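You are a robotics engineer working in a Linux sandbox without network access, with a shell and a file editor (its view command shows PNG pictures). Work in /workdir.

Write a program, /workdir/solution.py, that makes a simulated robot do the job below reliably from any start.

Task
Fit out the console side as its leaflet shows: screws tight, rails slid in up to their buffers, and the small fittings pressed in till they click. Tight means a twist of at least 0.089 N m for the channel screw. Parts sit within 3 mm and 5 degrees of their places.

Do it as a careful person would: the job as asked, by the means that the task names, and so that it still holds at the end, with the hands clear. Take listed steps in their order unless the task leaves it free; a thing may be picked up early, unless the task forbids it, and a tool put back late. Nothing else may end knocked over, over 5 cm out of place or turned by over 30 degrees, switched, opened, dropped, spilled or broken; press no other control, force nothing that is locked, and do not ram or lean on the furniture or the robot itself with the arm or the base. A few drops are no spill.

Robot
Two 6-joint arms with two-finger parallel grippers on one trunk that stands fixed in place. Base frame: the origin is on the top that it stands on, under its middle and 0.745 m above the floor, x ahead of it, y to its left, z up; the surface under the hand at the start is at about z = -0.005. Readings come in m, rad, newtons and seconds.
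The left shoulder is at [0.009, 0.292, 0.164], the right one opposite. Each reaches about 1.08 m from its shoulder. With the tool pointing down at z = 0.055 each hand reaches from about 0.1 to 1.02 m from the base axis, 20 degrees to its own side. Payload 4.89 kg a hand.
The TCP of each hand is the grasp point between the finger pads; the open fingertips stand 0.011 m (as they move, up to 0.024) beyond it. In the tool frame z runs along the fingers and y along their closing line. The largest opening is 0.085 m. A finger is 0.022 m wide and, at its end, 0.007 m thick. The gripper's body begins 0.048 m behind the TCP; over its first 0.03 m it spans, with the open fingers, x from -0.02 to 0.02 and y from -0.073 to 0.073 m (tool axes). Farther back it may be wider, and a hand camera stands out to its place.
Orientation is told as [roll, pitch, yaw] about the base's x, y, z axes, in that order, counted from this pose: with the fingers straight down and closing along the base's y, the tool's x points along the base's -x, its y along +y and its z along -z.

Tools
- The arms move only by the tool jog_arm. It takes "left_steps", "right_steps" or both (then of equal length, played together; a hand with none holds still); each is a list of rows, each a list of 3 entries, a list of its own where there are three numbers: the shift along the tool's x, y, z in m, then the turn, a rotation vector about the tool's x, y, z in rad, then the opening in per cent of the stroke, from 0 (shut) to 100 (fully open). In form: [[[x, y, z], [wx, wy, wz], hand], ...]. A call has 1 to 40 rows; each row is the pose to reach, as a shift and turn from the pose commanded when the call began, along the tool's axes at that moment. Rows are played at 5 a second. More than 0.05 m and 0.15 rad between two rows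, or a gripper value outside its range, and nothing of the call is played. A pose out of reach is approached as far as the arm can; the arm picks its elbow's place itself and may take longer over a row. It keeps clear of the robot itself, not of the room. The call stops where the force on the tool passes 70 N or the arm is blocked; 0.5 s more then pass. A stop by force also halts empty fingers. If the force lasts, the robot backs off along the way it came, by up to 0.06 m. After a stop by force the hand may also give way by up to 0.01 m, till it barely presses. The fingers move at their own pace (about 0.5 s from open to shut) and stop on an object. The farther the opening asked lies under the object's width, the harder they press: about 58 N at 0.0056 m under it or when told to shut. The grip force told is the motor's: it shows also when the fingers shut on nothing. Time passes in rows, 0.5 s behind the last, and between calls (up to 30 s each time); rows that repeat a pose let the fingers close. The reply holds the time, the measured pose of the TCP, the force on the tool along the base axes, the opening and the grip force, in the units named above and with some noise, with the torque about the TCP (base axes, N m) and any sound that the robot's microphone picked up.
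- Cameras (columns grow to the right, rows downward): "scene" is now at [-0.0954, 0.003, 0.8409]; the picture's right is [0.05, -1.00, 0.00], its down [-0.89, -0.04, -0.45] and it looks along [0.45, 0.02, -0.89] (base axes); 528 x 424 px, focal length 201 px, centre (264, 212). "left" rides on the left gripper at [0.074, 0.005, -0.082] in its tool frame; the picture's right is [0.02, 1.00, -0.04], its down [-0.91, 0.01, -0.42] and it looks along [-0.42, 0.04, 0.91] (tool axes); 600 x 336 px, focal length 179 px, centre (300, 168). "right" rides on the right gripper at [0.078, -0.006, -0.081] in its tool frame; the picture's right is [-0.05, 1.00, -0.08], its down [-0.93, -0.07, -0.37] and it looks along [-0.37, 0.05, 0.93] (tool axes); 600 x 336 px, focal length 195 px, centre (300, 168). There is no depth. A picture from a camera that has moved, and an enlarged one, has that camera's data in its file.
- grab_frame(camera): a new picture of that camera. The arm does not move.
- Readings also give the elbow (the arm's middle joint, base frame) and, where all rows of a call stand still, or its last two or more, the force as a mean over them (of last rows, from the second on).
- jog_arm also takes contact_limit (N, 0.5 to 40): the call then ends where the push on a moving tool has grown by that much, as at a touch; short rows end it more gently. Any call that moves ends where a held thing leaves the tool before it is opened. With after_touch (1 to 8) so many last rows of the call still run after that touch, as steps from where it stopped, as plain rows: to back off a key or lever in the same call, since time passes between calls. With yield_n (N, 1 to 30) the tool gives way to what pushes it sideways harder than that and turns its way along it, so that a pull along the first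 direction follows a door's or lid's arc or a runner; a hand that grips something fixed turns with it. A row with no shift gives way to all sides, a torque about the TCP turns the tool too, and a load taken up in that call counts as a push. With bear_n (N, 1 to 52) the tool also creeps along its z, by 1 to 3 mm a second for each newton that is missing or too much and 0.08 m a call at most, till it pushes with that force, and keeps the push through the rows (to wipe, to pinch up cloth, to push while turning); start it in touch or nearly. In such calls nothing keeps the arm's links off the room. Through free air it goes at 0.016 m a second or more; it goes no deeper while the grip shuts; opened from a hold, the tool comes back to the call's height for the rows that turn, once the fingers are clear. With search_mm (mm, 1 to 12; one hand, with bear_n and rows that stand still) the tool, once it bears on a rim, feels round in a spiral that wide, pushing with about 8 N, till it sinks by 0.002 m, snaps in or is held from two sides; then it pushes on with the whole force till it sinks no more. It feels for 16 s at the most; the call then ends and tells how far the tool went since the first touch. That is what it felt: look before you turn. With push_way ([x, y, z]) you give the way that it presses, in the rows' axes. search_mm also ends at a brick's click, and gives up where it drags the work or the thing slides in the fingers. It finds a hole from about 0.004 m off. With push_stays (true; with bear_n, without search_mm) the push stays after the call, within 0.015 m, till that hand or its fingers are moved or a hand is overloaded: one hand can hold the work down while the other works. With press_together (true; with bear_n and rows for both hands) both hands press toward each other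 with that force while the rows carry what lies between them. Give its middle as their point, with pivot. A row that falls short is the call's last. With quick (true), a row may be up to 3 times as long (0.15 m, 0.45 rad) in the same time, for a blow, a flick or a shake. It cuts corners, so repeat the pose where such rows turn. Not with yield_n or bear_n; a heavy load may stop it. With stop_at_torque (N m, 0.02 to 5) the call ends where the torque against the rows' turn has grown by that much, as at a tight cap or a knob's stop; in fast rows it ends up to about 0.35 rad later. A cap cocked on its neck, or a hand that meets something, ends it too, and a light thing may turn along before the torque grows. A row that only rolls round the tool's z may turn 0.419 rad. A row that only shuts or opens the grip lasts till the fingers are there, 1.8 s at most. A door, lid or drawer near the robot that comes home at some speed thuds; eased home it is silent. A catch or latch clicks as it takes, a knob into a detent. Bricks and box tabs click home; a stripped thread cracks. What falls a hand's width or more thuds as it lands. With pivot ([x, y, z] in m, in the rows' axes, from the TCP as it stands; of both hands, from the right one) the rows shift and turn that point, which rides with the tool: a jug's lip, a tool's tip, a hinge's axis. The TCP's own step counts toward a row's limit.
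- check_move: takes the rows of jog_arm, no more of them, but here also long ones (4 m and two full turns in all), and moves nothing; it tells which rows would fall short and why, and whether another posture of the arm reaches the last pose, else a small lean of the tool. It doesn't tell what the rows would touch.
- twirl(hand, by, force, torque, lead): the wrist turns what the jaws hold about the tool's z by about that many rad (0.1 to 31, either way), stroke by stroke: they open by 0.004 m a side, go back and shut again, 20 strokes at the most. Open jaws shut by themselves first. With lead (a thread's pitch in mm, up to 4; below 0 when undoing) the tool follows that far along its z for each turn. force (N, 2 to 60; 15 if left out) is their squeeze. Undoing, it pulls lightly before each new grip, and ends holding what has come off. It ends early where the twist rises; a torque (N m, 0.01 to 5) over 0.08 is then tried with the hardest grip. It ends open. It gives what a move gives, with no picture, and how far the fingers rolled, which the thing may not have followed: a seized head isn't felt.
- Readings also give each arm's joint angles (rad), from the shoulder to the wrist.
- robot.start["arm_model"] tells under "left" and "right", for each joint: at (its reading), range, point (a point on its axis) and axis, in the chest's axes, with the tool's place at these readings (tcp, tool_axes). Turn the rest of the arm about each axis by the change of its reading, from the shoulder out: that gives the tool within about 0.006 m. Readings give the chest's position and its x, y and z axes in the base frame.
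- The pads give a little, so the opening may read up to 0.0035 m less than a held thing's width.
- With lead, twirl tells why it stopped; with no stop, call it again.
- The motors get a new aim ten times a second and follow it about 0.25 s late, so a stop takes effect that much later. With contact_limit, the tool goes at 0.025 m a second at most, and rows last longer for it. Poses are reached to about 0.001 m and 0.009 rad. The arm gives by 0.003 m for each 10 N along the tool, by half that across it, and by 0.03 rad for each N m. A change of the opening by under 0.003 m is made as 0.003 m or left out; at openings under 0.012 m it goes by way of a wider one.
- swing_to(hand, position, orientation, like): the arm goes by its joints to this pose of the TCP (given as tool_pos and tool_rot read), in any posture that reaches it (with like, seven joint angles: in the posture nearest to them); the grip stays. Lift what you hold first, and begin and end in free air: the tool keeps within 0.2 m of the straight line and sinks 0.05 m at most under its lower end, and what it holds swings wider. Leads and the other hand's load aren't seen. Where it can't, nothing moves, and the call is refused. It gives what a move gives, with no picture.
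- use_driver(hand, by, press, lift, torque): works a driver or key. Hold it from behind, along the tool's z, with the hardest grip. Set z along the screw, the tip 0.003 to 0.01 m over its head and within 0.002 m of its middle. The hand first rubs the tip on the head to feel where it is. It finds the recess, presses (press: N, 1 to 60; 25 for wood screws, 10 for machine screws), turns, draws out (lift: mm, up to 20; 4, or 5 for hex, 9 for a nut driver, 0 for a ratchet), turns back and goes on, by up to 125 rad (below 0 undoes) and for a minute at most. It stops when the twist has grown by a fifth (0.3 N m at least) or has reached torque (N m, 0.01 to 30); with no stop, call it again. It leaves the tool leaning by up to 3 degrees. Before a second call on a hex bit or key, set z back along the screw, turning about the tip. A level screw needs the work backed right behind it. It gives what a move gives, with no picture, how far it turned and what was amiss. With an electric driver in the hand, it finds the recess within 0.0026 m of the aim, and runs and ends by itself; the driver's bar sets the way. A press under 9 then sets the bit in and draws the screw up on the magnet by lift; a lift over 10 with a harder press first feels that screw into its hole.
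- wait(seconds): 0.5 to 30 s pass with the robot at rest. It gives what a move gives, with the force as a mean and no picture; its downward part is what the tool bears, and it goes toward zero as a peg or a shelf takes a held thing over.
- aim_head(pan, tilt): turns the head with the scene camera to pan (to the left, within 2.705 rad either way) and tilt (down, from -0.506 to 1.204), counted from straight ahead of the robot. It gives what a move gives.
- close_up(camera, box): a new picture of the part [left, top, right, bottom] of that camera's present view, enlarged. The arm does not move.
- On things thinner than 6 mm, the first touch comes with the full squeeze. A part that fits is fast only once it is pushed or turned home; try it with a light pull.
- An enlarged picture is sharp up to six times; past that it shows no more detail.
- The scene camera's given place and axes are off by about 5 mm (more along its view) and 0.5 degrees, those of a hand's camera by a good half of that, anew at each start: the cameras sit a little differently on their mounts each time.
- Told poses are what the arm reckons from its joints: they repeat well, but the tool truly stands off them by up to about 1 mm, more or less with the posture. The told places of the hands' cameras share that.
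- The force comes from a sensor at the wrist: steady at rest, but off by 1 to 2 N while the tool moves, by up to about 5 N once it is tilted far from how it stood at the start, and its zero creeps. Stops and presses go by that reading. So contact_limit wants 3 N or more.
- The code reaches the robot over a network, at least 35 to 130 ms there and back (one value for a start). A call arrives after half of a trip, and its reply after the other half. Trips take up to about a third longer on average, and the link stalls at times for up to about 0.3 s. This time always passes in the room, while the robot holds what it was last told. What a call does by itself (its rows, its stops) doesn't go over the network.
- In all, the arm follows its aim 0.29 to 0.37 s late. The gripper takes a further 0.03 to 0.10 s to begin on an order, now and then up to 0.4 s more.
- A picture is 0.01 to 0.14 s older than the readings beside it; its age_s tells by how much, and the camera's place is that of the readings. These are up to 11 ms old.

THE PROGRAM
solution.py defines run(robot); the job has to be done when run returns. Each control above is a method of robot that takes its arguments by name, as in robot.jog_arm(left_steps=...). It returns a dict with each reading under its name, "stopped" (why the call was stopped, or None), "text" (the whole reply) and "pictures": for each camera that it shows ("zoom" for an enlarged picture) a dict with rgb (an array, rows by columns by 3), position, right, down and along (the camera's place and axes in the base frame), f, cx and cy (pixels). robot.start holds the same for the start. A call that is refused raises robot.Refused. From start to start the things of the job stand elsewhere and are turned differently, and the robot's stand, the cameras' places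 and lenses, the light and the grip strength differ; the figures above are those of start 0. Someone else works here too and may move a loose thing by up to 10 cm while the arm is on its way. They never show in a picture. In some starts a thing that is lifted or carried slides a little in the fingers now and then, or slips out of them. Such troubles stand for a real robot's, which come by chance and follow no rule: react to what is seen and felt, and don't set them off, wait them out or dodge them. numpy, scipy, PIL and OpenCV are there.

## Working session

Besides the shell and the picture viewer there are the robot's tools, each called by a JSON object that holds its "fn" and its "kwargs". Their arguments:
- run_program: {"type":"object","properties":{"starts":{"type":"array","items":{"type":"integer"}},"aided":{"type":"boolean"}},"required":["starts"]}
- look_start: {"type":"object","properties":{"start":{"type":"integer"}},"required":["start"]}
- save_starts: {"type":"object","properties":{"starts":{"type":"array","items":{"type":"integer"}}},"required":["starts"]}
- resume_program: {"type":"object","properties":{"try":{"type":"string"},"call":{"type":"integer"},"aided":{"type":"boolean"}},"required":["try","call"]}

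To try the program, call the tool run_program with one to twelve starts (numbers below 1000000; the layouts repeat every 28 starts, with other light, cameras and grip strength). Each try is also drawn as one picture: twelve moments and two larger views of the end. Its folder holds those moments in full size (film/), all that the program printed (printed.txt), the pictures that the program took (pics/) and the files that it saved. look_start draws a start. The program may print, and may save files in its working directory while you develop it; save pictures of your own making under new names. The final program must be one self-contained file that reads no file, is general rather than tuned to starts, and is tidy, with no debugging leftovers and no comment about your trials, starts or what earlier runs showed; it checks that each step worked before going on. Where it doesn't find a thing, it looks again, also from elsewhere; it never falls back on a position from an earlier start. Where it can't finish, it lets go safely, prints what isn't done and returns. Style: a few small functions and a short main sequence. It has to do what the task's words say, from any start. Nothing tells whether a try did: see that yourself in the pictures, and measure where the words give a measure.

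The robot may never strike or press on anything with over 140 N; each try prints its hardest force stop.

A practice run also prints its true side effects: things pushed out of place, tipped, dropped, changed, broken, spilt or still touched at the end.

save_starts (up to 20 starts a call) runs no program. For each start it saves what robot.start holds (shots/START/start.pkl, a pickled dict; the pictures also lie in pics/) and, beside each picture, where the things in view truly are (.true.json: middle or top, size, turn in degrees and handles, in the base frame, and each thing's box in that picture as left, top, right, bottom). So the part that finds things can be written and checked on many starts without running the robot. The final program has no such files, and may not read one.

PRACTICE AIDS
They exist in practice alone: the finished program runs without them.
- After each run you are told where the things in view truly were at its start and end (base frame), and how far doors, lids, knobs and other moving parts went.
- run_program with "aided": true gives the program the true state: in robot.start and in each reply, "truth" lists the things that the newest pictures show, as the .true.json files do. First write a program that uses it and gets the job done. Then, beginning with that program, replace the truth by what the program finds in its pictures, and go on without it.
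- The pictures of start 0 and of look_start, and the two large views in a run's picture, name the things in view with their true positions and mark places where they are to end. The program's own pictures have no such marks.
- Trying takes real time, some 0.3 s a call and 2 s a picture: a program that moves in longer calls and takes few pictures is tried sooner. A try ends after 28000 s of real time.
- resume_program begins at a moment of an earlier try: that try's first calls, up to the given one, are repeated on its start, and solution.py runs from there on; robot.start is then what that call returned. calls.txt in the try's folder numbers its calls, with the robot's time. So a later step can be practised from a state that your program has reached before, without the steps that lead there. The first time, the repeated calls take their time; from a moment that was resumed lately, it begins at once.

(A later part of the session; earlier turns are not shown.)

```bash
cd /workdir && ls && ls runs 2>/dev/null | tail -30
```

```text
__pycache__
bak
build.sh
dev
mont.py
pics
runs
shots
solution.py
src
start0
065_start27
065_start302
065_start52
065_start53
065_start54
065_start55
066_start54
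067_start24
067_start5
068_start108
068_start110
068_start229
068_start37
068_start76
068_start80
068_start82
068_start83
069_start54
070_start393
070_start396
070_start397
070_start399
070_start402
070_start404
070_start407
070_start410
070_start412
070_start414
070_start416
070_start418
```

```bash
cd /workdir && wc -l src/* && cat src/h_fit.py
```

```text
  278 src/a_base.py
  120 src/b_panel.py
  107 src/c_parts.py
  244 src/d_sight.py
  171 src/f_room.py
  253 src/g_look.py
  279 src/h_fetch.py
  213 src/h_fit.py
   89 src/i_driver.py
   88 src/j_main.py
 1842 total


# ---------------------------------------------------------------- fitting the parts

def bring(room, hand, pose):
    """Carries the load to a pose in free air, checking just above it how it sits in the fingers."""
    room.travel(hand, shift(z=25 if hand.load.kind.long else 10) @ hand.with_load_at(pose), step=25)
    check_load(hand)
    if hand.jog(hand.with_load_at(pose), contact_limit=10, step=4):
        raise Trouble(f"the {hand.load.kind.name} meets something on its way")


def height_over(hand, seat, x=0.0):
    return apply(inv(seat) @ hand.load_pose, (x, 0, 0))[2]


def inspect(room, hand, kind, seat, slack):
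    """Backs off from a part just put in, and makes sure that it is within the slack of its seat: if in doubt, from more sides."""
    hand.back_off()
    frame, views = seat if kind.long else shift(*seat[:3, 3]) @ turn(z=heading(hand.pose)), []
    for yaws, least, share in ((None, PLAIN, 0.8), ((-45, 0, -90), PLAIN, 0.8), ((45, -135, 90), FAINT, 1)):
        if yaws:
            room.face(hand, seat[:3, 3], 200, (30, 20, 40), yaws)
        views.append(room.look(hand, apply(seat, kind.corners), 15))
        spread = (4, 4, 5, 0, 2, 3) if kind.long else (1.5, 1.5, 4, 0, 0, 0) if yaws else (0, 0.6, 10, 0, 0, 0)
        pose, clear = refit(kind, views, seat, frame, np.multiply(spread, 0.15), spread)
        if clear > least and abs(apply(inv(seat) @ pose, kind.corners) - kind.corners).max() < share * slack:
            return
    raise Trouble(f"the {kind.name} is not in its place")


def lay_channel(room, hand, seat):
    """Sets the front peg in its hole, then swings the rear one into its own."""
    peg = shift(PEG_X[1] - SEATS[CHANNEL][0][0, 3])
    bring(room, hand, seat @ peg @ shift(z=CHANNEL.entry + 2) @ turn(y=1) @ inv(peg))
    hand.jog(shift(z=-CHANNEL.entry - 2) @ hand.aim, contact_limit=5, step=1.5)
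    if height_over(hand, seat, peg[0, 3]) > CHANNEL.entry - 2:
        hand.feel_for_hole(4)
    for yaw in (0, 1, -1, 0):
        hand.jog(hand.with_load_at(seat @ peg @ turn(0, -0.3, yaw) @ inv(peg)))
    release(hand)
    inspect(room, hand, CHANNEL, seat, 2.7)


def is_caught(hand):
    """Whether the load holds against a light pull."""
    start = hand.aim
    hand.jog(shift(z=3.5) @ start, step=1, rows=3)
    caught = hand.read("contact_force")[2] < -3.5
    hand.jog(start, step=1.5)
    return caught


def start_in_hole(room, hand, seat):
    """Lowers the load till it has entered its seat, feeling for the hole if need be."""
    kind = hand.load.kind

    def entered(depth):
        return hand.clicked or height_over(hand, seat) < kind.entry - depth

    for reach in (3, 5, 7):
        bring(room, hand, seat @ shift(z=kind.entry + 4))
        hand.clicked = False
        hand.jog(hand.with_load_at(seat @ shift(z=-3)), contact_limit=5, step=1.5)
        if kind is CATCH:  # a free search would drag the rail along
            for radius in (1.2, 1 + reach / 3):
                if not entered(1.7):
                    hand.rub(8, radius, hand.aim)
            found = entered(1.7)
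        else:
            found = entered(5) or hand.feel_for_hole(reach) or entered(3)
        astray = (hand.load_pose - seat)[:2, 3]
        if found and norm(astray) > 3:
            hand.bear(4, shift(*-0.8 * astray) @ hand.aim, step=1.5, rows=2)
        if found or kind is SCREW and (entered(1.5) or is_caught(hand)):
            return
        hand.lift(kind.entry + 5, step=5)
    raise Trouble(f"the {kind.name} does not go into its hole")


def set_screw(room, hand, seat):
    start_in_hole(room, hand, seat)
    release(hand)
    inspect(room, hand, SCREW, seat, 4)


def fingertips_at(room, hand, path):
    """Poses of the shut hand, as upright as may be, with its tips at the points of the path."""
    for lean, toward, yaw in itertools.product((0, 12, 24, 36), (0, 90, 180), (0, 180)):
        slant = turn(z=toward) @ turn(y=lean) @ turn(z=yaw - toward) @ shift(z=tip_reach(0)) @ DOWN
        tools = [pose @ shift(z=lean / 5) @ slant for pose in path]
        if all(room.spare(hand, tool, 0) > 0 for tool in tools) and hand.reaches(shift(z=40) @ tools[0], *tools):
            return tools
    raise Trouble("the fingertips do not get there")


def press_home(room, hand, kind, seat):
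    """Presses on a fitting with the fingertips, rubbing round a little if it sticks."""
    top = seat @ (shift(4, 0, 9) if kind is CATCH else shift(z=kind.bounds[1][2]))
    above, home = fingertips_at(room, hand, [top @ shift(z=kind.entry + 4), top])
    hand.opening = 0
    hand.move(shift(z=25) @ above, rows=4)
    hand.move(above)
    if hand.jog(shift(z=-2) @ home, contact_limit=6, step=2):
        hand.press(10, 20, 30, 40, 52)
        for force, radius in ((45, 2), (45, 3.5), (50, 3.5)):
            if not hand.clicked:
                hand.rub(force, radius, home)
        if kind is DOWEL:  # it may click a little short of the hole's bottom
            hand.bear(45, hand.aim, rows=5)


def press_in(room, hand, seat):
    """Starts a fitting in its seat and presses it in till it clicks."""
    kind = hand.load.kind
    start_in_hole(room, hand, seat)
    hand.press(10, 20)
    release(hand)
    hand.back_off()
    if not hand.clicked:
        press_home(room, hand, kind, seat)
        hand.lift(25)
    if not hand.clicked:
        raise Trouble(f"the {kind.name} does not click in")


def rail_lag(room, hand, seat):
    """Looks how far a rail stands short of its buffer. One that does not show there may still be where it was let go."""
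    room.face(hand, apply(seat, (-40, 0, 0)), 200)
    view = room.look(hand, apply(seat, RAIL.corners))
    pose, clear = refit(RAIL, [view], seat, seat, (2, 1, 0, 0, 0, 0), (20, 2, 0, 0, 0, 0))
    return -apply(inv(seat), pose[:3, 3])[0] if clear > PLAIN else RAIL_LET_GO


def push_rail(room, hand, seat, lag):
    """Pushes a rail that is at most so far behind its seat up to the buffer."""
    tail = seat @ shift(RAIL.bounds[0][0] - 11, 0, 2)
    for force in (10, 20, 35):
        hand.grip(0)
        first, last = fingertips_at(room, hand, [tail @ shift(-lag - 15), tail @ shift(-2)])
        room.travel(hand, shift(z=35) @ first, level=60)
        hand.move(first, step=10)
        hand.jog(seat @ shift(12) @ inv(seat) @ last, contact_limit=force, step=5)
        hand.move(seat @ shift(-12) @ inv(seat) @ hand.aim)
        hand.back_off()
        lag = rail_lag(room, hand, seat)
        if lag < 1.5:
            return
    raise Trouble("the rail does not reach its buffer")


def slide_rail(room, hand, seat):
    """Threads a rail into its channel's open end, and pushes it on by its tail."""
    mouth, inside = way_in(RAIL, seat)
    for y, z in ((0, 0), (-1.5, 0), (1.5, 0), (0, -1), (0, 1.5)):
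        start = mouth @ shift(0, y, z)
        bring(room, hand, start)
        if not hand.jog(hand.with_load_at(start @ shift(25)), hand.with_load_at(inside), contact_limit=10, step=5):
            break
        hand.move(hand.with_load_at(start), step=10)
    else:
        raise Trouble("the rail jams in the channel")
    release(hand)
    hand.lift(35)
    push_rail(room, hand, seat, RAIL_LET_GO)


def reseat_rails(room, hand, slack):
    """Pushes on a rail that has come off its buffer by more than the slack."""
    for seat in hand.panel @ SEATS[RAIL]:
        lag = rail_lag(room, hand, seat)
        if lag > slack:
            push_rail(room, hand, seat, lag)


def clear_hand(room, hand, kind, seat):
    """Takes what the hand still holds back to where it lay, or looks for what it has let go, also in the seat.

    Fingers that have lost their load open low over the panel.
    """
    hand.settle()
    hand.aim = hand.pose
    if hand.load and hand.width > 3:
        set_down(room, hand, hand.load.home)
    elif hand.load:
        hand.load = None
        room.travel(hand, shift(*apply(room.panel, (120, 0, 70))) @ hand.neutral, level=100)
        hand.grip(STROKE)
    else:
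        hand.back_off()
        if room.lost and not kind.long:
            room.lost = not (find_stray(room, hand, kind, 1.15) or locate(room, hand, kind, seat @ shift(z=kind.middle[2] + 4)))


METHODS = {CHANNEL: lay_channel, SCREW: set_screw, RAIL: slide_rail}


def fit_part(room, hand, kind, seat, attempts=6, seconds=2000):
    """Fetches a part and fits it in the seat, with fresh attempts where something goes wrong."""
    deadline = hand.reply["time"] + seconds
    for attempt in range(attempts):
        try:
            if attempt:
                clear_hand(room, hand, kind, seat)
            goal = fetch(room, hand, kind, seat)
            METHODS.get(kind, press_in)(room, hand, goal)
            break
        except Trouble as trouble:
            if attempt + 1 == attempts or hand.reply["time"] > deadline:
                raise
            print(f"A fresh attempt with the {kind.name}: {trouble}.")
    room.things.append(Thing(kind, goal, fitted=True))
    room.lost = False
```

```bash
cd /workdir && cat src/a_base.py && ls runs/070_start416 && for s in 399 407 412 416; do echo == $s; cat runs/070_start$s/printed.txt; wc -l runs/070_start$s/calls.txt; done
```

```text
"""Fits out the console side: channels, screws, buffers, rails, catches, clips, dowels.

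Poses are 4 x 4 matrices in the base frame. Lengths are in millimetres, save at the robot's interface.
"""
import contextlib
import dataclasses
import functools
import itertools

import cv2
import numpy as np
from scipy.optimize import least_squares
from scipy.spatial import ConvexHull
from scipy.spatial.transform import Rotation


class Trouble(Exception):
    """A step did not work out."""


# ---------------------------------------------------------------- geometry

def shift(x=0.0, y=0.0, z=0.0):
    pose = np.eye(4)
    pose[:3, 3] = x, y, z
    return pose


def turn(x=0.0, y=0.0, z=0.0):
    """A turn by a rotation vector in degrees."""
    pose = np.eye(4)
    pose[:3, :3] = cv2.Rodrigues(np.radians([x, y, z]))[0]
    return pose


def from_six(six):
    return shift(*six[:3]) @ turn(*six[3:])


def to_six(pose):
    return np.r_[pose[:3, 3], Rotation.from_matrix(pose[:3, :3]).as_rotvec(degrees=True)]


def apply(pose, points):
    return np.asarray(points, float) @ pose[:3, :3].T + pose[:3, 3]


def gap(a, b):
    """Distance and angle between two poses."""
    six = to_six(inv(a) @ b)
    return norm(six[:3]), norm(six[3:])


def heading(pose):
    return np.degrees(np.arctan2(pose[1, 0], pose[0, 0]))


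def at_height(pose, z):
    return shift(z=z - pose[2, 3]) @ pose


def blend(a, b, share):
    return a @ from_six(share * to_six(inv(a) @ b))


def in_steps(poses, step):
    """The way from the first pose through the others, in steps of at most that length and 8 degrees."""
    path = []
    for start, end in zip(poses, poses[1:]):
        count = int(max(np.divide(gap(start, end), (step, 8))) + 0.99)
        path += [blend(start, end, (k + 1) / count) for k in range(count)]
    return path


inv, norm = np.linalg.inv, np.linalg.norm
DOWN = np.diag([-1.0, 1.0, -1.0, 1.0])  # the tool pointing down, its camera on the -x side


# ---------------------------------------------------------------- pictures

class View:
    """A picture with the pose of its camera."""

    def __init__(self, picture, correction=np.eye(4), white=1.0, screens=()):
        self.rgb = (np.asarray(picture["rgb"]) / white).astype(np.float32)
        self.screens = list(screens)  # solids that may hide a part of a thing
        self.f = picture["f"]
        self.centre = np.array([picture["cx"], picture["cy"]]) - 0.5
        self.size = np.array(self.rgb.shape[1::-1])
        axes = np.column_stack([picture[k] for k in ("right", "down", "along")])
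        self.told = shift(*1000 * np.asarray(picture["position"]))
        self.told[:3, :3] = Rotation.from_matrix(axes).as_matrix()
        self.pose = self.told @ correction

    def project(self, points):
        local = apply(inv(self.pose), points)
        return self.centre + self.f * local[..., :2] / np.maximum(local[..., 2:], 1.0)

    def on_level(self, pixels, z):
        """Where the rays through the pixels meet the level z."""
        flat = (np.asarray(pixels) - self.centre) / self.f
        rays = flat @ self.pose[:3, :2].T + self.pose[:3, 2]
        return self.pose[:3, 3] + rays * (z - self.pose[2, 3]) / np.minimum(rays[..., 2:], -1e-3)

    def sample(self, image, pixels):
        """The values at the pixels of an image that has the picture's size."""
        rows = np.float32(pixels).reshape(-1, pixels.shape[-2], 2)
        values = cv2.remap(image, rows, None, cv2.INTER_LINEAR, borderMode=cv2.BORDER_REPLICATE)
        return values.reshape(pixels.shape[:-1] + image.shape[2:])

    def shows(self, pixels, margin=2):
        return np.all((pixels >= margin) & (pixels <= self.size - 1 - margin), axis=-1)

    def box_round(self, points, margin):
        """The box to enlarge so that it shows the points, six times at the most."""
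        pixels = np.clip(self.project(points).reshape(-1, 2), 0, self.size)
        low, high = pixels.min(0) - margin, pixels.max(0) + margin
        half = self.size * np.clip(((high - low) / self.size).max(), 1 / 6, 0.98) / 2
        middle = np.clip((low + high) / 2, half, self.size - half)
        return [int(round(v)) for v in (*(middle - half), *(middle + half))]


# ---------------------------------------------------------------- hands

STROKE = 85.0
SHOULDER = np.array([60.0, 420.0, 164.0])  # on the left arm's first axis


def tip_reach(width):
    """How far the fingertips stand beyond the TCP at this opening."""
    return np.sqrt(57.15 ** 2 - (width / 2 - 5.5) ** 2) - 33.15


@dataclasses.dataclass
class Load:
    kind: object
    pose: np.ndarray  # in the tool's frame
    width: float
    home: np.ndarray  # the pose that it was taken from


class Hand:
    """One arm with its gripper and its camera."""

    def __init__(self, robot, name):
        self.robot, self.name, self.side = robot, name, 1 if name == "left" else -1
        self.reply = robot.start
        self.aim = self.pose
        self.neutral = turn(z=-45 * self.side) @ DOWN  # from here the wrist can roll either way
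        self.opening = STROKE
        self.wide = View(robot.start["pictures"][name])
        self.mount = inv(self.pose) @ self.wide.told
        self.correction, self.white = np.eye(4), 1.0
        self.panel = None  # as this arm reckons it
        self.load = None
        self.clicked = False

    def read(self, what):
        return np.asarray(self.reply[f"{self.name}_{what}"], float)

    @property
    def pose(self):
        pose = shift(*1000 * self.read("tool_pos"))
        pose[:3, :3] = Rotation.from_euler("xyz", self.read("tool_rot")).as_matrix()
        return pose @ DOWN

    @property
    def width(self):
        return 1000 * float(self.read("gripper_width"))

    @property
    def load_pose(self):
        return self.pose @ self.load.pose

    def with_load_at(self, pose):
        return pose @ inv(self.load.pose)

    def steps(self, poses):
        """The poses as rows for this arm, with turns that run on past half a circle."""
        rows, way = [], np.zeros(3)
        for six in (to_six(inv(self.aim) @ pose) for pose in poses):
            other_way = six[3:] * (1 - 360 / max(norm(six[3:]), 1e-9))
            way = other_way if norm(other_way - way) < norm(six[3:] - way) else six[3:]
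            rows.append([(six[:3] / 1000).tolist(), np.radians(way).tolist(), 100 * self.opening / STROKE])
        return {f"{self.name}_steps": rows}

    def reaches(self, *poses):
        """Whether the arm can go through the poses without meeting the robot itself or a joint's end."""
        try:
            text = self.robot.check_move(**self.steps(poses))["text"]
        except self.robot.Refused:
            return False
        return "every row is in reach" in text

    def jog(self, *poses, step=35.0, rows=0, **options):
        """Goes through the poses and stays for some rows. Tells why it stopped early, if it did."""
        path = in_steps((self.aim,) + poses, step)
        path += [poses[-1]] * max(rows, 1 - len(path))
        for k in range(0, len(path), 40):
            part = path[k:k + 40]
            self.reply = self.robot.jog_arm(**self.steps(part), **options)
            self.aim = self.pose if self.reply["stopped"] or "bear_n" in options else part[-1]
            self.clicked |= "snap" in self.reply["text"]
            if self.reply["stopped"]:
                break
        return self.reply["stopped"]

    def move(self, *poses, step=35.0, rows=0):
        """Goes through the poses in free air."""
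        for _ in range(3):
            if self.jog(*poses, step=step, rows=rows):
                raise Trouble(f"the {self.name} arm was {self.reply['stopped']}")
            distance, angle = gap(poses[-1], self.pose)
            if distance < 2 and angle < 1:
                return
            self.aim, poses = self.pose, poses[-1:]
            if norm(self.read("contact_force")) > 14:
                break
        raise Trouble(f"the {self.name} arm does not get to its aim")

    def lift(self, height, step=35.0):
        self.move(shift(z=height) @ self.aim, step=step)

    def back_off(self):
        """Draws the fingers back and up, as far as the arm can."""
        back = self.aim @ shift(z=-15)
        self.jog(back, shift(z=25) @ back, rows=2)
        if gap(self.aim, self.pose)[0] > 2:
            self.aim = self.pose

    def bear(self, force, *poses, **options):
        """Bears down with a force in newtons, aiming a little inward since the arm gives outward under it."""
        out = complex(*self.pose[:2, 3] - SHOULDER[:2] * (1, self.side))
        inward = -0.18 * np.exp(1j * (np.angle(out) + self.side * np.arcsin(134 / abs(out))))
        way = np.array([inward.real, inward.imag, -1]) @ self.aim[:3, :3]
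        return self.jog(*poses, bear_n=force, push_way=(way / norm(way)).tolist(), **options)

    def feel_for_hole(self, reach):
        """Rubs the load round on what it touches. Tells whether it is in a hole then."""
        return "sank" in str(self.bear(10, self.aim, rows=2, search_mm=reach))

    def rub(self, force, radius, about):
        """Bears down while going twice round a small circle about a pose."""
        middle = shift(*(about - self.aim)[:2, 3]) @ self.aim
        self.bear(force, *(shift(radius * np.cos(a), radius * np.sin(a)) @ middle for a in range(13)), middle, rows=3)

    def press(self, *forces):
        """Presses straight down with one force after the other, till something clicks."""
        spot = self.pose[:2, 3]
        for force in forces:
            if not self.clicked:
                astray = self.pose[:2, 3] - spot - 0.15 * self.read("contact_force")[:2]
                self.bear(force, shift(*-astray * (norm(astray) > 0.5)) @ self.aim, rows=6)

    def settle(self):
        self.reply = self.robot.wait(seconds=0.5)

    def grip(self, opening):
        self.opening = float(np.clip(opening, 0, STROKE))
        self.jog(self.aim, rows=2)

    def check_grip(self):
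        if abs(self.width - self.load.width) > 2:
            raise Trouble(f"the {self.load.kind.name} has slipped")

    def view_from(self, tool):
        """The camera's field of view with the tool at this pose."""
        self.wide.pose, self.wide.screens = tool @ self.mount @ self.correction, finger_solids(tool, self.opening)
        return self.wide

    def glance(self):
        return self.look(self.pose[:3, 3], self.wide.size[0])

    def look(self, points, margin):
        """A picture from the hand's camera, enlarged round the points."""
        area = self.view_from(self.pose).box_round(points, margin)
        picture = self.robot.close_up(camera=self.name, box=area)["pictures"]["zoom"]
        return View(picture, self.correction, self.white, finger_solids(self.pose, self.width))
calls.txt
film
film.png
pics
printed.txt
solution.py
== 399
A fresh attempt with the dowel: the dowel does not click in.
The console side is fitted out.
865 runs/070_start399/calls.txt
== 407
A fresh attempt with the dowel: the dowel does not click in.
The console side is fitted out.
870 runs/070_start407/calls.txt
== 412
A fresh attempt with the dowel: the dowel does not click in.
A fresh attempt with the dowel: the dowel does not click in.
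The console side is fitted out.
966 runs/070_start412/calls.txt
== 416
A fresh attempt with the dowel: the dowel does not click in.
The console side is fitted out.
911 runs/070_start416/calls.txt
```

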